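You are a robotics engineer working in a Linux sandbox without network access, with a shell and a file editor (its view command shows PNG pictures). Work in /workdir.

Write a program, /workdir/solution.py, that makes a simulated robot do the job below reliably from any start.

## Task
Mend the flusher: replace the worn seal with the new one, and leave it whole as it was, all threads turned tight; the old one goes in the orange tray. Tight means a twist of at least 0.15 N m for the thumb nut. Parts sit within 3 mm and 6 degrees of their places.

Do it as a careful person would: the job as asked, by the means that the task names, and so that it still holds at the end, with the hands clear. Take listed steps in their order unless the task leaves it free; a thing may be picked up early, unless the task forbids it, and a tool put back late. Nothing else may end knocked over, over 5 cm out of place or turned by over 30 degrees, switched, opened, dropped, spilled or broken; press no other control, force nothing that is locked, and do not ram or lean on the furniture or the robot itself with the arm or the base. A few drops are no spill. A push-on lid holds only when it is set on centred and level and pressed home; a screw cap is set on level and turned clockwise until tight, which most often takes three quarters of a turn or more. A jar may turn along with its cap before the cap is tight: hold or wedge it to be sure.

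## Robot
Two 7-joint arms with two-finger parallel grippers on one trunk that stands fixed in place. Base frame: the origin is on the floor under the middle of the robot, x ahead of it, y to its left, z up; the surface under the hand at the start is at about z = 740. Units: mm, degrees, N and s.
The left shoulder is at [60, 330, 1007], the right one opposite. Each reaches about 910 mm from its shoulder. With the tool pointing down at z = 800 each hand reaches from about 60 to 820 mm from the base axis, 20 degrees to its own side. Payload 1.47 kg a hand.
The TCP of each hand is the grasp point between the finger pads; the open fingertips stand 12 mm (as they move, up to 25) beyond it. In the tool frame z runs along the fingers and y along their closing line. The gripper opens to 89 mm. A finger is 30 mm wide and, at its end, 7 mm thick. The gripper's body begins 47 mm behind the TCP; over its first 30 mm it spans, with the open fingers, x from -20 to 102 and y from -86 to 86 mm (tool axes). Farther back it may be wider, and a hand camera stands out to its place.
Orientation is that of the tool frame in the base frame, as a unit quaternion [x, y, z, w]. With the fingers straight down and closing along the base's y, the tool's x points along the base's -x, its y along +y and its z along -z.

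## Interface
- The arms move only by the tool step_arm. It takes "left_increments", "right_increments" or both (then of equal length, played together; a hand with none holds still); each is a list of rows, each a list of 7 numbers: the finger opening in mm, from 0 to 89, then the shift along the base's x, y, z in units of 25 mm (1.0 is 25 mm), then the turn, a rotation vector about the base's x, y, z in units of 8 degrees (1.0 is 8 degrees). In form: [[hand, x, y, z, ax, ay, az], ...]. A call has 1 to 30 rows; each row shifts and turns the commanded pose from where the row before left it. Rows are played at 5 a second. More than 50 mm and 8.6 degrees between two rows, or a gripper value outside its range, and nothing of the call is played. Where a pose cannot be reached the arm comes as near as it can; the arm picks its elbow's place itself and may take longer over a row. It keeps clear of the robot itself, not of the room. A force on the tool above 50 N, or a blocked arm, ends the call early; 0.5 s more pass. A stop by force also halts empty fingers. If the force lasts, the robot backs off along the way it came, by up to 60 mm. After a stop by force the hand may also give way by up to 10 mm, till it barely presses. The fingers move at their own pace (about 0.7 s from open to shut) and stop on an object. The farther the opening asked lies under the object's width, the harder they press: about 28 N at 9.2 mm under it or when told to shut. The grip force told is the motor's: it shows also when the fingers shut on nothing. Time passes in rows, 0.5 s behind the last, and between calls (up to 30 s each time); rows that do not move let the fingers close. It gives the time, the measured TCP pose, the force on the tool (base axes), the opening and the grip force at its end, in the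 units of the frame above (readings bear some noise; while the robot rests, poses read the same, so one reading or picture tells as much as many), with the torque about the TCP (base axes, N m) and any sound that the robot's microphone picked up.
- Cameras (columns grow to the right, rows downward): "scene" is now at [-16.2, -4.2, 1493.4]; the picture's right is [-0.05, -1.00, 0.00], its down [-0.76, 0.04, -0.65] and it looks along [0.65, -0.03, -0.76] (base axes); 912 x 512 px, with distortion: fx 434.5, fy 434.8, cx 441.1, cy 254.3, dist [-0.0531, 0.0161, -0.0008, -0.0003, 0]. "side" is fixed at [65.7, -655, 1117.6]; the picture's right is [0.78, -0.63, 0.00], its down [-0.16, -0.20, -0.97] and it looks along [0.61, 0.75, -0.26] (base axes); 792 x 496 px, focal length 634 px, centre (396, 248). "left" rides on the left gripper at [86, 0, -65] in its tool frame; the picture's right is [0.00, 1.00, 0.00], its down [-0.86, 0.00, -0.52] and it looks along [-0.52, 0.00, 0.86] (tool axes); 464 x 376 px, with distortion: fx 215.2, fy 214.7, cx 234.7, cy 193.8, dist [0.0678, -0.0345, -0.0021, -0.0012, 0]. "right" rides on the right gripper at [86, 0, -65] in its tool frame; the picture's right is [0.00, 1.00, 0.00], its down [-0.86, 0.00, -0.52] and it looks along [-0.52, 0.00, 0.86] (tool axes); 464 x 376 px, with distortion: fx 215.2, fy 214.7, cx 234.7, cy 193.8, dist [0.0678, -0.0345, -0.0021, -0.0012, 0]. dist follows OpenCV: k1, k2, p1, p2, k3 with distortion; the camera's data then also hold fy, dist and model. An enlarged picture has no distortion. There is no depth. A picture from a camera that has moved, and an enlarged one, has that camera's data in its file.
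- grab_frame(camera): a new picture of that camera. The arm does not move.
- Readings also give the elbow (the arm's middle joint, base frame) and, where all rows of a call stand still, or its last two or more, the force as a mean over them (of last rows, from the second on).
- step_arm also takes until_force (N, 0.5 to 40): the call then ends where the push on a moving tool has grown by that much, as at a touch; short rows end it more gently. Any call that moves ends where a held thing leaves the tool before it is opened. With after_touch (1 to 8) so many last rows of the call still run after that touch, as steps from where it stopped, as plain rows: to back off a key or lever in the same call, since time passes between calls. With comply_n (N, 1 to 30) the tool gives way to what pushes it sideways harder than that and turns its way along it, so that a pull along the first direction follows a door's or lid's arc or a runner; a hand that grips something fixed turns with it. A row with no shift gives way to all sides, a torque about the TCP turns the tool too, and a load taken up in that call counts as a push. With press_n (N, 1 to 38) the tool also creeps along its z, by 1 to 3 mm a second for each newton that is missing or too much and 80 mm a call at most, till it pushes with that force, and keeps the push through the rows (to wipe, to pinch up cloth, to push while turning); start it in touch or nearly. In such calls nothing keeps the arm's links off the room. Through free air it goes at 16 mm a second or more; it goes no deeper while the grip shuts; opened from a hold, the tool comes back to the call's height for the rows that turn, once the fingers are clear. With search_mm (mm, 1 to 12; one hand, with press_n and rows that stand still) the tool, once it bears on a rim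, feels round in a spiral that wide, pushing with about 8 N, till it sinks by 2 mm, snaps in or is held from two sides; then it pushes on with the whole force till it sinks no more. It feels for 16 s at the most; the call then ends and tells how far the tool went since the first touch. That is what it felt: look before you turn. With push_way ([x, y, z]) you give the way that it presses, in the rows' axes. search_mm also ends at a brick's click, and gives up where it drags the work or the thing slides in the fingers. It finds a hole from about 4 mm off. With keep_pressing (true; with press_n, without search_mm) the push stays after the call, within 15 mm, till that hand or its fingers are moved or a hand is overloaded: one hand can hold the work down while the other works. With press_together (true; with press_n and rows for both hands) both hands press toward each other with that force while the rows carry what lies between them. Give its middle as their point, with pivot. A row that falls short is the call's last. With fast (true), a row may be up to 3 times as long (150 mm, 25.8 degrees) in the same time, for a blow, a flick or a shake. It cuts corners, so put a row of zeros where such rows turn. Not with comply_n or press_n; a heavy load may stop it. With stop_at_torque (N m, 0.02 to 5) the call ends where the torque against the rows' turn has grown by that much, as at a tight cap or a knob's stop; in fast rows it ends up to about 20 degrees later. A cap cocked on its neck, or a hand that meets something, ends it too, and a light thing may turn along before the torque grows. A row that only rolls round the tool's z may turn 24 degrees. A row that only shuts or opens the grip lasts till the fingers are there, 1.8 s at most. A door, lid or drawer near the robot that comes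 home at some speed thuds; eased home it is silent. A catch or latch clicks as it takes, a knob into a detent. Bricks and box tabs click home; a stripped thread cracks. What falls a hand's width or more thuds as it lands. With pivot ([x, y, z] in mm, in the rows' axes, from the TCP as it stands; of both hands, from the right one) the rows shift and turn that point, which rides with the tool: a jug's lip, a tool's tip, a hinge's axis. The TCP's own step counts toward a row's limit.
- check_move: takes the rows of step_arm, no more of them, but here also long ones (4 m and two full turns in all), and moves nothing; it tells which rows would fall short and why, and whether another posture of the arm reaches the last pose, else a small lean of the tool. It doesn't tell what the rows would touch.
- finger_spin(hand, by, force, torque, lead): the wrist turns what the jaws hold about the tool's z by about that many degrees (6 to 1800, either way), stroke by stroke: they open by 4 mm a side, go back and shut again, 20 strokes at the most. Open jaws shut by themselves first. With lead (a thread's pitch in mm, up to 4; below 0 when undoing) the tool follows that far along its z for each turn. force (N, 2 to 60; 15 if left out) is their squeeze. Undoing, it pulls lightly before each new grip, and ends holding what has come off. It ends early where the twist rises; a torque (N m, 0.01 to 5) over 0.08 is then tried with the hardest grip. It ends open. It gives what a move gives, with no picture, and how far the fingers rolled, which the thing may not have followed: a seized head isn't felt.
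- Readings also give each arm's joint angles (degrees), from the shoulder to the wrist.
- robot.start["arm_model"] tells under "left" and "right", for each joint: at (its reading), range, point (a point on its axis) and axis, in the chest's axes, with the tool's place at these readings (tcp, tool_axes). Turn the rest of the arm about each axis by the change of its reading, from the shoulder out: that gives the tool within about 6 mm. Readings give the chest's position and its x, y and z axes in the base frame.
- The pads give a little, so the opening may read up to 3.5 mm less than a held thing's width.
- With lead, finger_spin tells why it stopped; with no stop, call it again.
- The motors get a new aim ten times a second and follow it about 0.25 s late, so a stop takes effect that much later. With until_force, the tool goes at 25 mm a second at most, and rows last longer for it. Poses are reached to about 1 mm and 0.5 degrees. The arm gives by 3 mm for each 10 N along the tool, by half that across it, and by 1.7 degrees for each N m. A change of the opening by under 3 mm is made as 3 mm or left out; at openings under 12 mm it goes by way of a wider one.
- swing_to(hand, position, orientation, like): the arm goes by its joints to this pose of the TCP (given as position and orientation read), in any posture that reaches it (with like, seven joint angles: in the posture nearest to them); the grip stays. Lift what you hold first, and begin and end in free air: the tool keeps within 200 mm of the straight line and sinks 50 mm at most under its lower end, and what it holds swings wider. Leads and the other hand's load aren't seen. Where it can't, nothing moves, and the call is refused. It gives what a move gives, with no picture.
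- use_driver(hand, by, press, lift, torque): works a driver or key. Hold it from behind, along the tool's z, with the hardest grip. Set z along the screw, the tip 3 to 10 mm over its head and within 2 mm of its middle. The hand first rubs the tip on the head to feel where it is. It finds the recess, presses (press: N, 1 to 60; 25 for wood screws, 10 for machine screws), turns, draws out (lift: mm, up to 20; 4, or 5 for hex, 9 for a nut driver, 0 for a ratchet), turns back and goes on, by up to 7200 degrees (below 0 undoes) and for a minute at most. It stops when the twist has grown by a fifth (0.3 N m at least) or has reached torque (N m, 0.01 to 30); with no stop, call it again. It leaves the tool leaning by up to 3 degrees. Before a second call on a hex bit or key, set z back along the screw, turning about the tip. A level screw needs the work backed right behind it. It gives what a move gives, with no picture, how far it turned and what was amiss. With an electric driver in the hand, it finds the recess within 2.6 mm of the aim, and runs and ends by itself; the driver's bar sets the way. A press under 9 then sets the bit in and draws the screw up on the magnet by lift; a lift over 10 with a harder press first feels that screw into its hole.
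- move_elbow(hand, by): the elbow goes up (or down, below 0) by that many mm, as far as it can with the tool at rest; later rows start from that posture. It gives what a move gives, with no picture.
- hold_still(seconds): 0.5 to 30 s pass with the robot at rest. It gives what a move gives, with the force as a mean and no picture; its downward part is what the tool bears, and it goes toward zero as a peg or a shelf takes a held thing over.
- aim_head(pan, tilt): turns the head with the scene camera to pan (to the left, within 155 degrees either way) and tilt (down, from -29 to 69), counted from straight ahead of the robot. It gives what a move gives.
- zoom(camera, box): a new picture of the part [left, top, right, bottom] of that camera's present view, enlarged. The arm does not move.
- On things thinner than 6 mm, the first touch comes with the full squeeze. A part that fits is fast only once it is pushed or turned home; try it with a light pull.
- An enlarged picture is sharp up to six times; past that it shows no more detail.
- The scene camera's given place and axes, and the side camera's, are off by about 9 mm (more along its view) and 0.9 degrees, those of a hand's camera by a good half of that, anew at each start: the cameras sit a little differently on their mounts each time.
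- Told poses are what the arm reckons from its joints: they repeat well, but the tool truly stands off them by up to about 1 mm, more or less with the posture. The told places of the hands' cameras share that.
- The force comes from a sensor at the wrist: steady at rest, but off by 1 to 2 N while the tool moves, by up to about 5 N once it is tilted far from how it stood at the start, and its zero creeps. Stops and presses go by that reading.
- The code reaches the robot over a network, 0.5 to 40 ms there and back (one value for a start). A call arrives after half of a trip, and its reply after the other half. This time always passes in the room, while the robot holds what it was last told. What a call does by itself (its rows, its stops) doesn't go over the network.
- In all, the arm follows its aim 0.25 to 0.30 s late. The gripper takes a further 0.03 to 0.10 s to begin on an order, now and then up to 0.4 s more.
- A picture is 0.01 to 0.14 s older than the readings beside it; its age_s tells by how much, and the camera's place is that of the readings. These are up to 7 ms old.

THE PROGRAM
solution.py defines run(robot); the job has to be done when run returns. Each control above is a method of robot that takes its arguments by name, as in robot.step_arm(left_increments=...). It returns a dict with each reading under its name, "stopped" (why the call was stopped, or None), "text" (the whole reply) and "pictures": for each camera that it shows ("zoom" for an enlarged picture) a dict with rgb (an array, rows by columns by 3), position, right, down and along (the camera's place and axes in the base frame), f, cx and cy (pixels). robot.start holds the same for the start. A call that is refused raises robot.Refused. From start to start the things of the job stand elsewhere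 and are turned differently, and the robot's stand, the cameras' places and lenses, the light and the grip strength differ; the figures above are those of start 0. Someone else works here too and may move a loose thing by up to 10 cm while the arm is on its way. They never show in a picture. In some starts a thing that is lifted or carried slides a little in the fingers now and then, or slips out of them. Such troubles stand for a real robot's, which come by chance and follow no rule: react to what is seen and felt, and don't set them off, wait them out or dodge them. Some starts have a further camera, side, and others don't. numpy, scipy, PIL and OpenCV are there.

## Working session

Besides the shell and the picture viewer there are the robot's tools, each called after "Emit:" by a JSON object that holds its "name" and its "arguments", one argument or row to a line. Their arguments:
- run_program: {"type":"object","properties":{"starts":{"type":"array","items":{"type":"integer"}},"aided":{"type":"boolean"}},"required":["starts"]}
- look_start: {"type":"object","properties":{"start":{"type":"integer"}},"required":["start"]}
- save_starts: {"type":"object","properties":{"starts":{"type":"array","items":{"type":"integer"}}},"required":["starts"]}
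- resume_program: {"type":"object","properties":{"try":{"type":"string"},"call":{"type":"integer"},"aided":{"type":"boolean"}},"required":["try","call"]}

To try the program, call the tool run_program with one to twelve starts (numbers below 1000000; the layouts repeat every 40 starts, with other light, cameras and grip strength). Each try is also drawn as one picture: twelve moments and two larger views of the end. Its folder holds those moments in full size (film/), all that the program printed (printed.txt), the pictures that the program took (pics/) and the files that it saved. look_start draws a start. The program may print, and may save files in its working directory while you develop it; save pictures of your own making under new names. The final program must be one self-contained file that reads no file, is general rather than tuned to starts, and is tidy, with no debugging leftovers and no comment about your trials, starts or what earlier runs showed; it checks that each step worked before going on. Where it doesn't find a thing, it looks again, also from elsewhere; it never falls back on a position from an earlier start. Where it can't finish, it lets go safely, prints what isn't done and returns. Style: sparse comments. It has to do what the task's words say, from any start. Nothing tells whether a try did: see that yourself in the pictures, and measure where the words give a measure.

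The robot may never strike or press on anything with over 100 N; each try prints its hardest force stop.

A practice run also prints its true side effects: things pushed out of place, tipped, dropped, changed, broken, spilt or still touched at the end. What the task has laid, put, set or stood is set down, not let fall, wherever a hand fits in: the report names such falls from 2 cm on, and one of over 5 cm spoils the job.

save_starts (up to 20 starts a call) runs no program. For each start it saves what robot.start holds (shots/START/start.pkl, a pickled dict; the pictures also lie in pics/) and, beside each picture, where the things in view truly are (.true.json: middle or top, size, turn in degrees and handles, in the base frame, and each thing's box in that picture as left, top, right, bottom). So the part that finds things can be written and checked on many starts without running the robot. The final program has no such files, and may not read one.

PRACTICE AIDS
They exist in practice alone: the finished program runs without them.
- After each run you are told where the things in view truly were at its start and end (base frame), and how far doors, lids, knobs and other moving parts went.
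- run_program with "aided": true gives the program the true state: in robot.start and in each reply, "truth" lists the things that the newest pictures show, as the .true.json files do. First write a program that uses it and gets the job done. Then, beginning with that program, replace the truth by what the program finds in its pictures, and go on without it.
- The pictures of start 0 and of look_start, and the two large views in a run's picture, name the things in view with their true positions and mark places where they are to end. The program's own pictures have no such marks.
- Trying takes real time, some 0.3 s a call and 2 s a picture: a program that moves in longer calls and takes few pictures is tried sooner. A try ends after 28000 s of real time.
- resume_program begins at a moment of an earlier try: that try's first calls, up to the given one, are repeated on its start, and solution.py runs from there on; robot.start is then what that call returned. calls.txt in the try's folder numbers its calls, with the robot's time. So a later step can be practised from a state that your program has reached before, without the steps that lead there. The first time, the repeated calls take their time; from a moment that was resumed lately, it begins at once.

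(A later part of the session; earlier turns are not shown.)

```bash
cd /workdir; sed -n 1,420p solution.py
```

```text
"""Mend the flusher: take it apart, change the seal, build it up again."""
from collections import namedtuple

import cv2
import numpy as np
from scipy.spatial import cKDTree
from scipy.spatial.transform import Rotation

UP = np.array([0.0, 0.0, 1.0])
TABLE = 740.0
# how far the robot's own stand reaches ahead
STAND = 250.0


def unit(v):
    v = np.asarray(v, float)
    return v / np.maximum(np.linalg.norm(v, axis=-1, keepdims=True), 1e-9)


def turn(degrees):
    return cv2.Rodrigues(np.radians(np.asarray(degrees, float)))[0]


def rotvec(matrix):
    return Rotation.from_matrix(matrix).as_rotvec(degrees=True)


def at(p, z):
    return np.array([p[0], p[1], z], float)


def apart(a, b):
    return float(np.hypot(a[0] - b[0], a[1] - b[1]))


def lean(axis):
    return float(np.degrees(np.arccos(np.clip(axis[2], -1, 1))))


def frame_of(axis):
    side = unit(np.cross([0, 1, 0] if abs(axis[1]) < 0.9 else [1, 0, 0], axis))
    return np.column_stack([side, np.cross(axis, side), axis])


def grid(*ranges):
    return np.stack(np.meshgrid(*ranges, indexing="ij"), -1).reshape(-1, len(ranges))


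def span(reach, step):
    n = int(round(reach / step))
    return np.arange(-n, n + 1) * float(step)


# ---------------------------------------------------------------- shapes

# bore and mouth: the radii of the holes in its upper and its lower face
Drum = namedtuple("Drum", "r low high bevel bore mouth", defaults=(0.0, 0.0, 0.0))


class Shape:
    """A round body as a stack of drums, from the middle of its underside; screens only hide its edges."""

    def __init__(self, *drums, screens=(), squash=np.eye(3)):
        self.drums, self.screens, self.squash = drums, screens, squash
        self.height = max(d.high for d in drums)
        self.radius = max(d.r for d in drums)
        self.brim = max((d.high for d in drums if d.r > 20), default=0)

    def __add__(self, other):
        return Shape(*self.drums, *other.drums)

    def raised(self, z):
        return Shape(*(d._replace(low=d.low + z, high=d.high + z) for d in self.drums))

    def amid(self, other):
        return Shape(*self.drums, screens=other.drums)

    def squeezed(self, axes, share):
        """Narrower along the y of these axes."""
        return Shape(*self.drums, squash=axes @ np.diag([1.0, share, 1.0]) @ axes.T)

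    def hides(self, points, eye):
        way = eye - points
        rise = np.where(np.abs(way[:, 2]) < 1e-6, 1e-6, way[:, 2])
        nearest = -(points[:, :2] * way[:, :2]).sum(1) / ((way[:, :2] ** 2).sum(1) + 1e-9)
        z = points[:, 2] + 0.05 * np.sign(rise)
        hidden = np.zeros(len(points), bool)
        for d in self.drums + self.screens:
            for r, low, high in ((d.r, d.low + d.bevel, d.high - d.bevel), (d.r - d.bevel, d.low, d.high)):
                a, b = (low - z) / rise, (high - z) / rise
                first, last = np.maximum(np.minimum(a, b), 0), np.maximum(a, b)
                t = np.clip(nearest, first, last)[:, None]
                hidden |= (last > first) & (np.linalg.norm(points[:, :2] + t * way[:, :2], axis=1) < r - 0.05)
        return hidden

    def outline(self, base, axis, eye, gap):
        """Points and tangents of the edges that can be seen from the eye."""
        frame = frame_of(axis)
        eye = (eye - base) @ frame
        points, tangents = [], []
        for d in self.drums:
            rims = {(d.mouth, d.low), (d.r, d.low + d.bevel), (d.r, d.high - d.bevel), (d.r - d.bevel, d.high),
                    (d.bore, d.high)}
            for r, z in sorted(rims):
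                if r > 0:
                    a = np.linspace(0, 2 * np.pi, max(12, int(2 * np.pi * np.sqrt(12 * r) / gap)), endpoint=False)
                    points.append(np.column_stack([r * np.cos(a), r * np.sin(a), np.full(len(a), z)]))
                    tangents.append(np.column_stack([-np.sin(a), np.cos(a), 0 * a]))
            away = np.hypot(*eye[:2])
            if away > 1.2 * d.r:
                z = np.arange(d.low + d.bevel + gap / 2, d.high - d.bevel, 1.5 * gap)
                for a in np.arctan2(eye[1], eye[0]) + np.array([1, -1]) * np.arccos(d.r / away):
                    points.append(np.column_stack([0 * z + d.r * np.cos(a), 0 * z + d.r * np.sin(a), z]))
                    tangents.append(np.tile(UP, (len(z), 1)))
        points, tangents = np.vstack(points), np.vstack(tangents)
        seen = ~self.hides(points, eye)
        return base + points[seen] @ frame.T @ self.squash, tangents[seen] @ frame.T @ self.squash


SEAT = Shape(Drum(56, 0, 18, 2), Drum(34.7, 31, 35), Drum(25.25, 35, 41, 1.7), Drum(16, 41, 50), Drum(4, 50, 146, 1.2))
SEAL = Shape(Drum(24, 0, 6, 0.9, 5.9, 5.9))
TUBE = Shape(Drum(22, 0, 4, 0, 0, 4.9), Drum(16, 4, 16), Drum(12, 16, 54, 1.2, 4.9))
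FLOAT = Shape(Drum(22, 0, 28, 2, 12.75, 12.75))
CAGE = Shape(Drum(29, 0, 83, 1.25, 4.8, 26))
NUT = Shape(Drum(14.6, 0, 12, 0.5, 4.6, 4.6))
CAP = Shape(Drum(11, 0, 17, 1.2, 0, 4.2))


# ---------------------------------------------------------------- pictures

def fingertip(opening):
    """How far the fingertips stand beyond the TCP."""
    return float(np.interp(opening, [0, 22, 30, 45, 58, 75, 89], [25.0, 25.3, 25.0, 23.7, 21.7, 17.4, 12.7]))


class View:
    """A picture with its camera; mount is the camera's shift and turn from its told place."""

    def __init__(self, picture, mount=None):
        self.rgb = np.ascontiguousarray(picture["rgb"]).astype(np.float32)
        self.told = np.array(picture["position"], float)
        self.told_axes = Rotation.from_matrix(
            np.column_stack([picture["right"], picture["down"], picture["along"]])).as_matrix()
        self.f = np.array([picture["f"], picture.get("fy", picture["f"])], float)
        self.c = np.array([picture["cx"], picture["cy"]], float) - 0.5
        self.dist = np.array(picture.get("dist", np.zeros(5)), float)
        self.size = np.array(self.rgb.shape[1::-1])
        self.fingers = self.load = None
        self.fields = {}
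        self.smooth = cv2.GaussianBlur(self.rgb, (0, 0), 0.9)
        self.set_mount(np.zeros(6) if mount is None else mount)

    def set_mount(self, mount):
        self.eye = self.told + self.told_axes @ mount[:3]
        self.axes = self.told_axes @ turn(mount[3:])

    def project(self, points):
        q = (points - self.eye) @ self.axes
        depth = np.maximum(q[..., 2], 1e-3)
        x, y = q[..., 0] / depth, q[..., 1] / depth
        if self.dist.any():
            k1, k2, p1, p2, k3 = self.dist
            r2 = np.minimum(x * x + y * y, 2.5)
            s = 1 + r2 * (k1 + r2 * (k2 + r2 * k3))
            x, y = x * s + 2 * p1 * x * y + p2 * (r2 + 2 * x * x), y * s + p1 * (r2 + 2 * y * y) + 2 * p2 * x * y
        return np.stack([x, y], -1) * self.f + self.c

    def on_level(self, pixel, z):
        lens = np.array([[self.f[0], 0, self.c[0]], [0, self.f[1], self.c[1]], [0, 0, 1]])
        ray = self.axes @ np.append(cv2.undistortPoints(np.array([[pixel]], float), lens, self.dist), 1)
        return self.eye + ray * (z - self.eye[2]) / min(ray[2], -1e-3)

    def scale(self, point):
        """Pixels a millimetre."""
        return self.f[0] / max((point - self.eye) @ self.axes[:, 2], 20)

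    def inside(self, pixels, margin=2):
        return ((pixels >= margin) & (pixels < self.size - 1 - margin)).all(-1)

    def behind_hand(self, points):
        hidden = np.zeros(len(points), bool)
        if self.load is not None:
            shape, base, axis = self.load
            hidden |= shape.hides((points - base) @ frame_of(axis), (self.eye - base) @ frame_of(axis))
        if self.fingers is not None:
            place, axes, opening = self.fingers
            p, eye = (points - place) @ axes, (self.eye - place) @ axes
            for x in np.linspace(-15, 15, 7):
                t = (x - p[:, 0]) / np.where(np.abs(eye[0] - p[:, 0]) < 1e-3, 1e-3, eye[0] - p[:, 0])
                q = p + t[:, None] * (eye - p)
                out = np.abs(q[:, 1]) - opening / 2
                hidden |= (t > 0) & (t < 1) & (q[:, 2] < fingertip(opening)) & (out > 0.3) & (out < 16)
        return hidden

    def edges_of(self, shape, base, axis, gap):
        """The shape's edge points, their pixels and their normals in the picture."""
        points, tangents = shape.outline(base, axis, self.eye, gap)
        pixels = self.project(points)
        way = unit(self.project(points + 0.2 * tangents) - pixels)
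        seen = ~self.behind_hand(points)
        return points[seen], pixels[seen], np.column_stack([-way[:, 1], way[:, 0]])[seen]

    def field(self, blur):
        """Each pixel's edge direction as a doubled angle, of length 1 on a clear edge."""
        blur = round(max(blur, 0.8) * 4) / 4
        if blur not in self.fields:
            soft = cv2.GaussianBlur(self.rgb, (0, 0), blur)
            gx, gy = (cv2.Sobel(soft, cv2.CV_32F, i, 1 - i) * (blur / 8) for i in (1, 0))
            xx, xy, yy = (gx * gx).sum(2), (gx * gy).sum(2), (gy * gy).sum(2)
            floor = 6.0 + 6 * np.median((xx + yy)[::3, ::3])
            self.fields[blur] = ((xx - yy + 2j * xy) / (xx + yy + floor)).astype(np.complex64)
        return self.fields[blur]

    def agreement(self, pixels, normals, blur):
        ij = np.clip(np.rint(pixels), 0, self.size - 1).astype(int)
        value = (self.field(blur)[ij[..., 1], ij[..., 0]] * (normals[..., 0] - 1j * normals[..., 1]) ** 2).real
        return value * self.inside(pixels)

    def offsets(self, pixels, normals, reach, blur):
        """How far along each normal the nearest good edge lies, and how clear it is."""
        steps = span(reach + 1.5, 0.5)
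        line = (pixels[:, None] + steps[:, None] * normals[:, None]).astype(np.float32)
        colour = cv2.remap(self.smooth, line[..., 0], line[..., 1], cv2.INTER_CUBIC, borderMode=cv2.BORDER_REPLICATE)
        slope = np.linalg.norm(colour[:, 2:] - colour[:, :-2], axis=2)
        before, middle, after = slope[:, :-2], slope[:, 1:-1], slope[:, 2:]
        steps = steps[2:-2]
        clear = np.clip(self.agreement(line[:, 2:-2], normals[:, None], blur), 0, 1)
        merit = ((middle >= before) & (middle > after)) * clear * middle ** 0.3 * np.exp(-(steps / reach) ** 2)
        k, n = merit.argmax(1), np.arange(len(pixels))
        bend = np.minimum(before[n, k] - 2 * middle[n, k] + after[n, k], -1e-6)
        fine = np.clip(0.25 * (before[n, k] - after[n, k]) / bend, -0.25, 0.25)
        return steps[k] + fine, clear[n, k] * (merit[n, k] > 0)

    def colour_at(self, points):
        ij = np.clip(np.rint(self.project(points)), 0, self.size - 1).astype(int)
        return self.smooth[ij[..., 1], ij[..., 0]]


Fit = namedtuple("Fit", "base axis score mount")


def sweep(view, shape, base, axis, shifts, step):
    """How well the shape's edges agree with the picture at each shift from base."""
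    scale = view.scale(base)
    points, _, normals = view.edges_of(shape, base, axis, max(3.0, shape.radius / 6))
    if len(points) < 12:
        return np.zeros(len(shifts))
    scores = []
    for part in np.array_split(shifts, 1 + len(shifts) * len(points) // 150000):
        pixels = view.project(points + part[:, None])
        count = np.maximum(view.inside(pixels).sum(1), 0.6 * len(points))
        scores.append(view.agreement(pixels, normals, 0.5 * step * scale).sum(1) / count)
    return np.concatenate(scores)


def refine(views, shape, base, axis=UP, give=(5, 5, 0), tip=0.0, mount=None, loose=0.0, reaches=(4, 3, 2, 1.5, 1.5)):
    """Least squares on edges. give (mm), tip (degrees) and loose (the mount) say how far each may be off."""
    sigma = np.concatenate([give, [tip] * 3, loose * np.array([3.5, 3.5, 3.5, 0.4, 0.4, 0.4])])
    x = np.zeros(12)
    if loose:
        x[6:] = mount
    score = 0.0
    for reach in reaches:
        rows, misses, weights, hits = [], [], [], []
        here, way = base + x[:3], turn(x[3:6]) @ axis
        for view in views:
            if loose:
                view.set_mount(x[6:])
            points, pixels, normals = view.edges_of(shape, here, way, 1.2)
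            seen = view.inside(pixels, 4)
            if seen.sum() < 20:
                continue
            points, pixels, normals = points[seen], pixels[seen], normals[seen]
            scale = view.scale(here + shape.height / 2 * way)
            zoom = max(1.0, 0.2 * scale)
            miss, clear = view.offsets(pixels, normals, reach * zoom, np.clip(0.4 * scale, 1, 2))
            miss = miss / zoom
            q = (points - view.eye) @ view.axes
            g = np.column_stack([normals, -(normals * q[:, :2]).sum(1) / q[:, 2]]) * view.f[0] / q[:, 2:] / zoom
            world = g @ view.axes.T
            rows.append(np.hstack([world, np.radians(np.cross(points - here, world)), -g, np.radians(np.cross(g, q))]))
            misses.append(miss)
            weights.append(clear * 120 / len(miss))
            hits.append(np.mean(clear * np.exp(-(miss / 1.3) ** 2)))
        if not rows:
            return Fit(here, way, 0.0, mount)
        rows, misses, weights = np.vstack(rows) * sigma, np.concatenate(misses), np.concatenate(weights)
        held = np.divide(x, sigma, out=np.zeros(12), where=sigma > 0)
        change = np.zeros(12)
        for _ in range(4):
            w = weights / (1 + ((misses - rows @ change) / (0.4 * reach)) ** 2)
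            change = np.linalg.solve(rows.T @ (rows * w[:, None]) + np.eye(12), rows.T @ (w * misses) - held)
        x += change * sigma
        score = float(np.mean(hits))
    return Fit(base + x[:3], turn(x[3:6]) @ axis, score, x[6:] if loose else mount)


def search(view, shape, centre, radius, depth=0.0, axis=UP, tip=0.0, keep=3):
    """Fits of the shape within radius of centre and depth of its height, the best first."""
    step = max(1.0, 1.3 / view.scale(centre), radius / 90)
    tile = min(radius, 24.0)
    local = grid(span(tile, step), span(tile, step), span(depth, 1.5 * step))
    places, scores = [], []
    for shift in grid(*[span(np.ceil(radius / (2 * tile) - 0.5) * 2 * tile, 2 * tile)] * 2, [0.0]):
        ends = view.project(centre + shift + np.outer([0, shape.height], axis))
        if np.linalg.norm(shift) < radius + 1.42 * tile and view.inside(ends, -tile * view.scale(centre)).any():
            places.append(centre + shift + local)
            scores.append(sweep(view, shape, centre + shift, axis, local, step))
    if not places:
        return []
    places, scores = np.vstack(places), np.concatenate(scores)
    fits = []
    for _ in range(keep):
        best = places[scores.argmax()]
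        scores[np.linalg.norm(places - best, axis=1) < 3 * step] = -1
        near = grid(*[span(1.5 * step, step / 3)] * 2, span(min(depth, 1.5 * step), step / 2))
        best = best + near[sweep(view, shape, best, axis, near, step / 3).argmax()]
        fits.append(refine([view], shape, best, axis, (5, 5, min(depth, 5)), tip))
    return sorted(fits, key=lambda fit: -fit.score)


# ---------------------------------------------------------------- colours, tray, leaflet and table

# lowest hue, highest hue, lowest saturation
COLOURS = {"blue": (203, 232, 0.42), "green": (85, 145, 0.42), "yellow": (36, 62, 0.55),
           "orange": (15, 36, 0.52), "red": (345, 373, 0.5)}


def coloured(rgb, colour, glare=0.0):
    hsv = cv2.cvtColor(np.clip(rgb, 0, 255).reshape(-1, 1, 3) / np.float32(255), cv2.COLOR_RGB2HSV)
    hue, saturation, value = np.moveaxis(hsv.reshape(rgb.shape), -1, 0)
    if colour == "dark":
        return (saturation < 0.45) & (value < 0.52)
    if colour == "white":
        return (saturation < 0.3) & (value > 0.2)
    low, high, least = COLOURS[colour]
    return ((hue - low) % 360 < high - low) & (saturation > least - glare) & (value > 0.13)


def patches(view, colour, z, area):
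    """Places at height z of the colour's patches that are about that large (mm2), the likeliest first."""
    mask = cv2.morphologyEx(coloured(view.smooth, colour).astype(np.uint8), cv2.MORPH_CLOSE, np.ones((3, 3)))
    count, _, stats, middles = cv2.connectedComponentsWithStats(mask)
    found = []
    for i in range(1, count):
        if stats[i, 4] >= 6:
            place = view.on_level(middles[i], z)
            misfit = abs(np.log(stats[i, 4] / view.scale(place) ** 2 / area))
            if misfit < 1.0 and 150 < place[0] < 1000 and abs(place[1]) < 850:
                found.append((misfit, place))
    return [place for _, place in sorted(found, key=lambda item: item[0])]


def from_above(view, centre, reach, step):
    """The picture laid on the level of centre: places, colours and what is in view."""
    side = span(reach, step)
    places = (centre + grid(side, side, [0.0])).reshape(len(side), len(side), 3)
    pixels = view.project(places).astype(np.float32)
    return places, cv2.remap(view.smooth, pixels[..., 0], pixels[..., 1], cv2.INTER_LINEAR), view.inside(pixels)


def tray_in(view, near, reach):
    """The middle of what shows of the orange tray, at its floor, and whether that is all of it."""
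    places, rgb, seen = from_above(view, at(near, TABLE + 20), reach + 100, 2.0)
    mask = cv2.morphologyEx((coloured(rgb, "orange") & seen).astype(np.uint8), cv2.MORPH_OPEN, np.ones((4, 4)))
    _, labels, stats, _ = cv2.connectedComponentsWithStats(mask)
    points = places[(mask > 0) & (stats[labels, 4] > 100)][:, :2]
    if len(points):
        points = points[np.linalg.norm(points - np.median(points, axis=0), axis=1) < 135]
    if len(points) < 400:
        return None, False
    middle, sides, _ = cv2.minAreaRect(points.astype(np.float32))
    return at(middle, TABLE + 4), 110 < min(sides) and max(sides) < 160


LEAFLET = np.array([[0, -210, 2], [0, 210, 2], [152, 210, 264], [152, -210, 264]], float)


def leaflet_in(view, flusher):
    """The place and heading of the leaflet's leaning board, which faces the flusher."""
    sides = np.roll(LEAFLET, -1, 0) - LEAFLET
    points = (LEAFLET[:, None] + np.linspace(0.05, 0.95, 10)[:, None] * sides[:, None]).reshape(-1, 3)

    def rate(places, heading, blur):
        pixels = view.project(places[:, None] + points @ turn(heading * UP).T).reshape(len(places), 4, 10, 2)
        way = unit(pixels[:, :, -1:] - pixels[:, :, :1])
        return view.agreement(pixels, np.stack([-way[..., 1], way[..., 0]], -1), blur).mean((1, 2))

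    rough = []
    for heading in range(0, 360, 3):
        places = at(flusher, TABLE) + grid(np.arange(70.0, 520, 10), span(400, 12), [0.0]) @ turn(heading * UP).T
        places = places[(places[:, 0] > 250) & (places[:, 0] < 1100)]
        if len(places):
            scores = rate(places, heading, 2.5)
            rough += [(scores[i], heading, places[i]) for i in np.argsort(-scores)[:4]]
    best = (0.0, 0.0, None)
    for _, heading, place in sorted(rough, key=lambda item: -item[0])[:40]:
        places = place + grid(span(15, 3), span(15, 3), [0.0])
        for h in heading + span(2, 1):
            scores = rate(places, h, 1.0)
            best = max(best, (scores.max(), h, places[scores.argmax()]), key=lambda item: item[0])
    return (best[2], best[1]) if best[0] > 0.33 else None


def bare_table(view, near):
    """Places on the table, and for each how far the nearest thing, edge or hidden spot is."""
    step = 5.0
    places, rgb, seen = from_above(view, np.array([600.0, 0.0, TABLE]), 850, step)
    levels = np.log(rgb + 8)
    tint = levels - levels.mean(2, keepdims=True)
    close = np.linalg.norm(places - at(near, TABLE), axis=2) < 250
    light = levels.mean(2) - np.median(levels.mean(2)[close & seen])
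    mask = seen & (np.linalg.norm(tint - np.median(tint[close & seen], axis=0), axis=2) < 0.055)
    mask &= (light > -0.95) & (light < 0.4) & (places[..., 0] > STAND)
    mask &= cv2.morphologyEx(cv2.blur(light, (3, 3)), cv2.MORPH_GRADIENT, np.ones((4, 4))) < 0.1
    mask = cv2.morphologyEx(cv2.medianBlur(mask.astype(np.uint8), 3), cv2.MORPH_OPEN, np.ones((9, 9)))
    _, labels = cv2.connectedComponents(mask, connectivity=4)
    table = labels == 1 + np.bincount(labels[close], minlength=2)[1:].argmax()
    room = step * cv2.distanceTransform(table.astype(np.uint8), cv2.DIST_L2, 5)
    return places[::4, ::4].reshape(-1, 3), room[::4, ::4].ravel()
```

```bash
cd /workdir; sed -n 420,900p solution.py
```

```text
    return places[::4, ::4].reshape(-1, 3), room[::4, ::4].ravel()


# ---------------------------------------------------------------- arms

class Trouble(Exception):
    """A step didn't work; it can be tried again."""


class Lost(Trouble):
    """A part isn't where it was thought to be."""


Pose = namedtuple("Pose", "place axes")


def tool(heading, tilt=0.0):
    """Fingers down and leaning by tilt towards the heading, on which side the camera is."""
    return turn(heading * UP) @ np.diag([1.0, -1.0, -1.0]) @ turn([0, tilt, 0])


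def heading_of(pose):
    return float(np.degrees(np.arctan2(pose.axes[0, 1], -pose.axes[1, 1])))


def raised(pose, z):
    return Pose(pose.place + z * UP, pose.axes)


def between(a, b, share):
    return Pose(a.place + share * (b.place - a.place), turn(share * rotvec(b.axes @ a.axes.T)) @ a.axes)


def angle(a, b):
    return float(np.linalg.norm(rotvec(b.axes @ a.axes.T)))


def hand_balls(opening):
    """The hand as balls (x, y, z, radius) in the tool frame."""
    tip, half = fingertip(opening), opening / 2
    balls = [(0, 0, -71, 24), (0, 0, -160, 48), (0, 0, -220, 52), (85, 0, -80, 25), (55, 0, -115, 22),
             (-45, 0, -115, 26)]
    for s in (1, -1):
        for back, r in ((4, 4), (13, 5), (25, 7), (42, 10)):
            balls += [(x, s * (half + r), tip - back, r) for x in (r - 15, 0, 15 - r)]
        balls += [(0, s * (half + 20), tip - 65, 21), (0, s * 35, -71, 24), (0, s * 25, -110, 42)]
    return np.array(balls, float)


def enlarged(robot, camera, view, points):
    """A picture of that part of the view which holds the points."""
    pixels = np.clip(view.project(points), 0, view.size)
    low, high = pixels.min(0), pixels.max(0)
    half = np.clip(((high - low) / view.size).max(), 1 / 6, 1) * view.size / 2
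    middle = np.clip((low + high) / 2, half, view.size - half)
    box = [int(round(n)) for n in (*(middle - half), *(middle + half))]
    return robot.zoom(camera=camera, box=box)["pictures"]["zoom"]


class Arm:
    def __init__(self, robot, side):
        self.robot, self.side = robot, side
        model = robot.start["arm_model"][side]
        joints = np.array(model["point"])
        self.shoulder = robot.start["chest position"] + joints[1] @ np.array(robot.start["chest axes"])
        self.upper, self.fore = np.linalg.norm(joints[[3, 5]] - joints[[1, 3]], axis=1)
        hand = model["tcp"] - joints[5]
        self.drop, self.jut = abs(hand @ model["axis"][6]), np.linalg.norm(np.cross(hand, model["axis"][6]))
        self.swivel = round(model["axis"][0][2])
        self.read(robot.start)
        self.aim, self.opening = self.told, min(self.width, 89.0)
        self.lens = View(robot.start["pictures"][side])
        place, axes = self.told
        self.lens_pose = Pose((self.lens.told - place) @ axes, axes.T @ self.lens.told_axes)
        self.mount = np.zeros(6)
        self.calibrated = self.fell_short = False
        self.part = None
        self.hold = None

    def read(self, reply):
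        side = self.side
        self.told = Pose(np.array(reply[side + "_position"], float),
                         Rotation.from_quat(reply[side + "_orientation"]).as_matrix())
        self.force = np.array(reply[side + "_ft_force"], float)
        self.torque = np.array(reply[side + "_wrist_torque"], float)
        self.width = reply[side + "_gripper_width"]
        self.elbow = np.array(reply[side + "_elbow"], float)
        self.joints = np.array(reply[side + "_joint angles"], float)
        self.stopped = reply.get("stopped") or ""
        self.text, self.settled = reply["text"], False

    def heading(self, point):
        return float(np.degrees(np.arctan2(*(point - self.shoulder)[1::-1])))

    def skeleton(self, pose):
        """Elbow and wrist with the elbow up, and how much reach is to spare."""
        along = pose.axes[:, 2]
        flange = pose.place - self.drop * along
        wrist = flange - self.jut * unit(np.cross(along, np.cross(at(flange - self.shoulder, 0), -UP)))
        length = np.linalg.norm(wrist - self.shoulder)
        way = (wrist - self.shoulder) / length
        out = (self.upper ** 2 - self.fore ** 2 + length ** 2) / (2 * length)
        elbow = self.shoulder + out * way + np.sqrt(max(self.upper ** 2 - out ** 2, 0)) * unit(UP - way[2] * way)
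        return elbow, wrist, min(self.upper + self.fore - length, apart(wrist, self.shoulder) - 130)

    def balls(self, pose, opening):
        """Hand and forearm. With the two nearly in line, the wrist may stand on any side of the hand."""
        elbow, wrist, _ = self.skeleton(pose)
        hand = hand_balls(opening)
        hand[:, :3] = pose.place + hand[:, :3] @ pose.axes.T
        flange, bend = pose.place - self.drop * pose.axes[:, 2], np.cross(unit(wrist - elbow), pose.axes[:, 2])
        centres = [*np.linspace(elbow, wrist, 9), wrist + 45 * unit(bend), wrist - 45 * unit(bend), flange]
        radii = [60] * 11 + [np.interp(np.linalg.norm(bend), [0.55, 0.75], [self.jut + 95, 50])]
        return np.vstack([hand, np.column_stack([centres, radii])])

    def row(self, start, end, count=1):
        shift, spin = end.place - start.place, rotvec(end.axes @ start.axes.T)
        return [float(n) for n in (self.opening, *(shift / count / 25), *(spin / count / 8))]

    def can_follow(self, path):
        """Whether there is a path, and the joints allow it from the present posture."""
        if not path:
            return path is not None
        rows = [self.row(a, b) for a, b in zip([self.aim, *path], path)]
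        return "fall short" not in self.robot.check_move(**{self.side + "_increments": rows})["text"]

    def play(self, goal, step, **options):
        """A straight move of the aim, in rows of step mm; tells whether it ran to its end."""
        while True:
            shift, spin = goal.place - self.aim.place, rotvec(goal.axes @ self.aim.axes.T)
            count = int(max(1, np.ceil(np.linalg.norm(shift) / step - 1e-6), np.ceil(np.linalg.norm(spin) / 8)))
            rows = [self.row(self.aim, goal, count)] * min(count, 30)
            self.read(self.robot.step_arm(**{self.side + "_increments": rows}, **options))
            due = between(self.aim, goal, min(30 / count, 1))
            if not self.stopped and (np.linalg.norm(self.told.place - due.place) > 7 or angle(self.told, due) > 4):
                self.stopped, self.fell_short = "fell short", True
            if self.stopped or count <= 30:
                break
            self.aim = self.told
        on_line = self.aim.place + unit(shift) * ((self.told.place - self.aim.place) @ unit(shift))
        if not self.stopped:
            self.aim = goal
        elif np.linalg.norm(on_line - self.told.place) < 2 and np.linalg.norm(spin) < 1:
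            self.aim = Pose(on_line, goal.axes)
        else:
            self.aim = self.told
        self.check_hold()
        return not self.stopped

    def held(self):
        """Where the held part's base and axis are."""
        return self.told.place + self.told.axes @ self.hold.base, self.told.axes @ self.hold.axis

    def check_hold(self):
        if self.part and self.width < self.part.width - 8:
            part, self.part = self.part, None
            part.lose(self.held()[0])
            raise Lost(f"the {part.name} isn't in the hand")

    def correct_aim(self):
        """In free air a small gap between aim and reading is mostly noise, a large one isn't."""
        large = np.linalg.norm(self.told.place - self.aim.place) > 1.5 or angle(self.told, self.aim) > 1
        self.aim = between(self.aim, self.told, 1.0 if large else 0.25)

    def move(self, goal, step=40.0):
        """A move through free air."""
        if self.skeleton(goal)[2] < 2 < self.skeleton(self.aim)[2]:
            raise Trouble(f"the {self.side} arm doesn't reach")
        if not self.play(goal, step):
            raise Trouble(f"the {self.side} arm didn't get where it was sent ({self.stopped})")
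        self.correct_aim()

    def feel(self, goal, force=4.0, step=5.0):
        """A slow move that ends at a touch; tells whether it got through untouched."""
        return self.play(goal, step, until_force=force)

    def touch(self, goal, force, step=1.2):
        """Tells whether the hand met something on the way; the end of its reach doesn't count."""
        return not self.feel(goal, force, step) and self.stopped != "fell short"

    def grip(self, opening):
        self.opening = float(np.clip(opening, 0, 89))
        self.play(self.aim, 1.0)

    def let_go(self, opening):
        self.part = None
        self.grip(opening)

    def settle(self):
        """The hand still creeps when a move ends."""
        if not self.settled:
            self.read(self.robot.hold_still(seconds=0.5))
            self.settled = True
            self.correct_aim()
            self.check_hold()

    def spin(self, **options):
        self.read(self.robot.finger_spin(hand=self.side, **options))
        self.aim, self.opening = self.told, min(self.width, 89.0)

    def twisted(self):
        return abs(self.joints[2]) > 95 or abs(self.joints[4]) > 110

    def easy_posture(self, goal):
        """The elbow up and the wrist in the middle of its range."""
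        return [self.swivel * self.heading(goal.place), -20.0, 0.0, 100.0, 0.0, 90.0, 0.0]

    def swing(self, goal):
        self.read(self.robot.swing_to(hand=self.side, position=goal.place.tolist(), like=self.easy_posture(goal),
                                      orientation=Rotation.from_matrix(goal.axes).as_quat().tolist()))
        self.aim, self.fell_short = self.told, False

    def lift_elbow(self):
        if self.skeleton(self.told)[0][2] - self.elbow[2] > 25:
            self.read(self.robot.move_elbow(hand=self.side, by=300))
            self.aim = self.told

    def look(self, points=None):
        """A view from the hand's camera, enlarged to the points if some are given."""
        self.settle()
        if points is None:
            picture = self.robot.grab_frame(camera=self.side)["pictures"][self.side]
        else:
            self.lens.told = self.told.place + self.told.axes @ self.lens_pose.place
            self.lens.told_axes = self.told.axes @ self.lens_pose.axes
            self.lens.set_mount(self.mount)
            picture = enlarged(self.robot, self.side, self.lens, points)
        view = View(picture, self.mount)
        view.fingers = (*self.told, self.width)
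        if self.part:
            view.load = (self.part.shape, *self.held())
        return view


# ---------------------------------------------------------------- parts and paths

Hold = namedtuple("Hold", "base axis")
ROD = SEAT.height
# the table, a tray, the boss in the spares tray
FLOORS = (TABLE, TABLE + 4, TABLE + 14)


def skin(shape, base, axis=UP, gap=8.0):
    """Points all over the shape."""
    points = []
    for d in shape.drums:
        rings = [(d.r, z) for z in np.linspace(d.low, d.high, 2 + int((d.high - d.low) / gap))]
        rings += [(r, z) for r in np.arange(d.r - gap, 0, -gap) for z in (d.low, d.high)]
        for r, z in rings:
            a = np.linspace(0, 2 * np.pi, 4 + int(2 * np.pi * r / gap), endpoint=False)
            points.append(np.column_stack([r * np.cos(a), r * np.sin(a), np.full(len(a), z)]))
    return base + np.vstack(points) @ frame_of(axis).T


def around(points, margin):
    return (points[:, None] + margin * np.array([[1, 0, 0], [-1, 0, 0], [0, 1, 0], [0, -1, 0]])).reshape(-1, 3)


def tilt_of(axis):
    """How far the tool has to lean for this axis of its frame to point up."""
    return float(np.degrees(np.arctan2(axis[0], -axis[2])))


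def low_corner(tilt, opening):
    """The fingertips' lowest point in the tool frame."""
    return np.array([-15 * np.clip(tilt / 20, -1, 1), 0, fingertip(opening)])


def pose_for(hold, base, heading):
    """The tool's pose in which what it holds stands upright at base."""
    axes = tool(heading, tilt_of(hold.axis))
    return Pose(base - axes @ hold.base, axes)


class Part:
    """home: its underside's height in the flusher; entries: heights at which it has to thread onto something.
    The pads meet it at level above its underside, bite from their ends and inset from their middles."""

    def __init__(self, name, shape, colour, home, level, bite, tilts=(0, 10, 22), entries=(), inset=0.0):
        self.name, self.shape, self.colour, self.home = name, shape, colour, home
        self.level, self.bite, self.tilts, self.entries, self.inset = level, bite, tilts, (ROD, *entries), inset
        self.gripped = shape.height - level + bite
        # the height at which it is off the rod however far it has slid in the fingers
        self.clear = ROD + 6 + self.gripped
        self.width = 2 * max(d.r for d in shape.drums if d.low <= level <= d.high)
        self.reversible = shape.drums[0].bore == shape.drums[0].mouth
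        self.base, self.axis, self.last_seen = None, UP, None
        self.rests, self.offset = home, np.zeros(3)
        self.checked, self.fast, self.strayed = True, True, False

    def lose(self, near):
        self.base, self.last_seen, self.strayed = None, near, True

    def middle(self, base, axis):
        return base + self.shape.height / 2 * axis

    def floor(self):
        return skin(self.shape, self.base, self.axis)[:, 2].min()

    def resting(self, spot, axis):
        """Its base when it rests on the spot with its axis that way."""
        base = spot - self.shape.height / 2 * axis
        return base + (spot[2] - skin(self.shape, base, axis)[:, 2].min()) * UP

    def tumbles(self):
        """The ways its axis can point once it has fallen over."""
        if self.shape is SEAL:
            return []
        slope = (self.shape.drums[-1].r - self.shape.drums[0].r) / (self.shape.height - 4)
        ways = np.radians(np.arange(0, 180 if self.reversible else 360, 15))
        return [unit([np.cos(a), np.sin(a), slope]) for a in ways] + [-UP] * (not self.reversible)

    def shows(self, view, shape, base, axis):
        """Whether the picture has its colour there."""
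        frame = frame_of(axis)
        points = skin(shape, base, axis, 3.0)
        points = points[~shape.hides((points - base) @ frame, (view.eye - base) @ frame) & ~view.behind_hand(points)]
        points = points[view.inside(view.project(points))]
        return len(points) > 10 and coloured(view.colour_at(points), self.colour, 0.2).mean() > 0.3

    def holds(self, on_floor=False):
        """The ways to hold it upright. Only a seal that isn't on a floor has room for the fingertips below it."""
        holds = []
        for tilt in (38, 46, 0) if on_floor and self.shape is SEAL else self.tilts:
            axis = np.array([np.sin(np.radians(tilt)), 0, -np.cos(np.radians(tilt))])
            corner = low_corner(tilt, self.width)
            base = np.array([self.inset, 0, corner[2] - self.bite]) - self.level * axis
            if self.shape is not SEAL:
                base -= max(2 - (corner - base) @ axis, 0) * axis
            elif on_floor:
                base = corner - 1.2 * axis
            holds.append(Hold(base, axis))
        return holds

    def held_at(self, pose, base, axis):
        """The hold that fingers at this pose get; they draw the part to their middle."""
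        hold = Hold((base - pose.place) @ pose.axes, axis @ pose.axes)
        if self.reversible and hold.axis[2] > 0:
            hold = Hold(hold.base + self.shape.height * hold.axis, -hold.axis)
        return Hold(hold.base * [1, 0, 1], unit(hold.axis * [1, 0, 1]))

    def stance(self, hold):
        """The hold by which to put it down, and how far it is from upright then: the hand leans only so far."""
        quarter = next(q for q in (0, 90, -90, 180) if -42 < tilt_of(turn([0, q, 0]) @ hold.axis) < 67)
        up, middle = turn([0, quarter, 0]) @ hold.axis, self.middle(*hold)
        return Hold(middle + ((skin(self.shape, *hold) - middle) @ up).min() * up, up), abs(quarter)

    def put(self, pose, hold, floor):
        """Notes how it rests once it is let go from that pose."""
        base, axis = pose.place + pose.axes @ hold.base, pose.axes @ hold.axis
        self.axis = axis if lean(axis) > 20 else UP
        self.base = self.resting(at(self.middle(base, axis), floor), self.axis)

    def askew_after(self, grasp):
        return self.stance(self.held_at(grasp, self.base, self.axis))[1]

    def righting_grasps(self, outward):
        """Poses in which to take it once it has fallen over, first those from which it can be stood up."""
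        lying = abs(self.axis[2]) < 0.7
        point = self.base + self.axis * (self.level if lying else min(self.shape.height / 2, 15))
        along = np.degrees(np.arctan2(self.axis[1], self.axis[0])) - outward if lying else 0.0
        poses = []
        for tilt in (55, -35, 60, -39, 0, 20, -20, 38):
            for swing in sorted(((along + 180) % 360 - 180, along % 360 - 180), key=abs):
                if abs(swing) < 125:
                    axes = tool(outward + swing, tilt)
                    tip = at(point, max(point[2] - 10, self.floor() + 2))
                    poses.append(Pose(tip - axes @ low_corner(tilt, self.width), axes))
        return sorted(poses, key=self.askew_after)


class Room:
    """What an arm has to keep clear of, as points."""

    def __init__(self, arm, points, opening, laden):
        self.arm, self.tree = arm, cKDTree(np.vstack(points))
        self.opening = opening or (arm.width if arm.part else arm.opening)
        self.load = skin(arm.part.shape, *arm.hold, gap=10.0) if laden else np.zeros((0, 3))

    def clearance(self, pose, floor=False):
        if self.arm.skeleton(pose)[2] < 7:
            return -100.0
        balls = self.arm.balls(pose, self.opening)
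        centres = np.vstack([balls[:, :3], pose.place + self.load @ pose.axes.T])
        radii = np.append(balls[:, 3], np.full(len(self.load), 2.0))
        gaps = self.tree.query(centres, distance_upper_bound=radii.max() + 40)[0] - radii
        heights = (centres[:, 2] - TABLE - np.minimum(radii, 60))[floor | (radii > 12)]
        return float(min(gaps.min(), heights.min() * (1 if floor else 2), 40))

    def choose(self, holds, base, rises):
        """The hold and pose for a part at base that leave most room on the way up, facing outward if they can."""
        best = (0.0, None, None)
        for swing in (0, 20, -20, 40, -40, 65, -65, 90, -90):
            for hold in holds:
                pose = pose_for(hold, base, self.arm.heading(base) + swing)
                room = min(self.clearance(raised(pose, z)) for z in np.linspace(*rises, 5))
                merit = min(room, 14) - abs(swing) / 40
                if room > 1 and (best[1] is None or merit > best[0]):
                    best = (merit, hold, pose)
            if best[0] >= 14 - abs(swing) / 40:
                break
        return best[1:]

    def path(self, start, end):
        """The shortest of some simple paths that keeps clear, as its corners, or None."""
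        a, b = start.place, end.place
        across = unit(np.cross(b - a, UP))
        routes = [[]]
        for z in max(a[2], b[2]) + np.array([0, 20, 50, 90, 140, 200, 270, 340]):
            routes += [[at(a, z)], [at(b, z)], [at(a, z), at(b, z)]]
            routes += [[at(a + share * (b - a) + side * across, z)]
                       for share in (0.25, 0.5, 0.75) for side in (0, 90, -90, 180, -180)]
            routes += [[at(a, min(z, a[2] + 90)), at((a + b) / 2 + side * across, z), at(b, min(z, b[2] + 90))]
                       for side in (0, 120, -120)]
        ends = self.clearance(start, True), self.clearance(end, True)
        best = (-12.0, None)

        def cost(route):
            legs = np.diff([a, *route, b], axis=0)
            slanting = np.minimum(np.linalg.norm(legs[:, :2], axis=1), np.abs(legs[:, 2]))
            return np.linalg.norm(legs, axis=1).sum() + np.maximum(slanting - 25, 0).sum()

        for route in sorted(routes, key=cost):
            corners = np.array([a, *route, b])
            legs = np.linalg.norm(np.diff(corners, axis=0), axis=1)
            shares = np.cumsum(np.linalg.norm(np.diff(corners[:, :2], axis=0), axis=1) + 1e-3)
            poses = [start] + [Pose(p, between(start, end, s / shares[-1]).axes) for p, s in zip(corners[1:], shares)]
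            worst = np.inf
            for i, leg in enumerate(legs):
                for share in np.linspace(0, 1, 2 + int(max(leg / 14, angle(*poses[i:i + 2]) / 8)))[1:]:
                    gone = legs[:i].sum() + share * leg
                    wanted = min(20, *(c + 0.3 * max(s - 30, 0) for c, s in zip(ends, (gone, legs.sum() - gone))))
                    worst = min(worst, self.clearance(between(*poses[i:i + 2], share), True) - max(wanted, -20) + 2)
                    if worst <= best[0]:
                        break
                if worst <= best[0]:
                    break
            if worst > best[0]:
                best = (worst, [p for p, before in zip(poses[1:], poses)
                                if np.linalg.norm(p.place - before.place) > 0.05 or angle(p, before) > 0.05])
            if worst >= 0:
                break
        return best[1]


# ---------------------------------------------------------------- the job

SURE = 0.38
HOVER = 62.0
TRAY = Shape(Drum(92, 0, 25))
PITCH, THREAD, STROKE, TIGHT = 1.25, 8.0, 150.0, 0.15
HOPS = [r * np.array([np.cos(a), np.sin(a), 0]) for r, n in ((0, 1), (0.9, 5), (1.8, 8))
        for a in r + np.linspace(0, 2 * np.pi, n, endpoint=False)]


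class Job:
    def __init__(self, robot):
        self.robot = robot
        self.arms = [Arm(robot, "left"), Arm(robot, "right")]
        self.worn = Part("worn seal", SEAL, "dark", 50, 3, 5.5, tilts=(34, 44), inset=-6)
        self.new = Part("new seal", SEAL, "red", 50, 3, 5.5, tilts=(34, 44), inset=-6)
        self.tube = Part("lift tube", TUBE, "white", 56, 38, 15)
        self.float = Part("float", FLOAT, "yellow", 72, 18, 10, entries=(110,))
        self.cage = Part("valve cage", CAGE, "blue", 35, 62, 12, entries=(100, 68))
        self.nut = Part("thumb nut", NUT, "white", 118, 7, 4.5, tilts=(0,))
        self.cap = Part("rod cap", CAP, "green", 136, 10, 7)
        self.wanted = [self.new, self.tube, self.float, self.cage, self.nut, self.cap]
        self.stack = [self.worn, *self.wanted[1:]]
        self.parts = [self.worn, *self.wanted]
        self.flusher = self.tray = self.spares = self.arm = self.table = None
        self.leaflet = np.zeros((0, 3))
        self.bad_spots, self.false_finds = [], []

    def other(self, arm):
        return self.arms[arm is self.arms[0]]

    def built(self, but=None):
        return sum((p.shape.raised(p.rests) for p in self.stack if p is not but), SEAT)

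    def in_order(self):
        return self.stack == self.wanted[:len(self.stack)]
```

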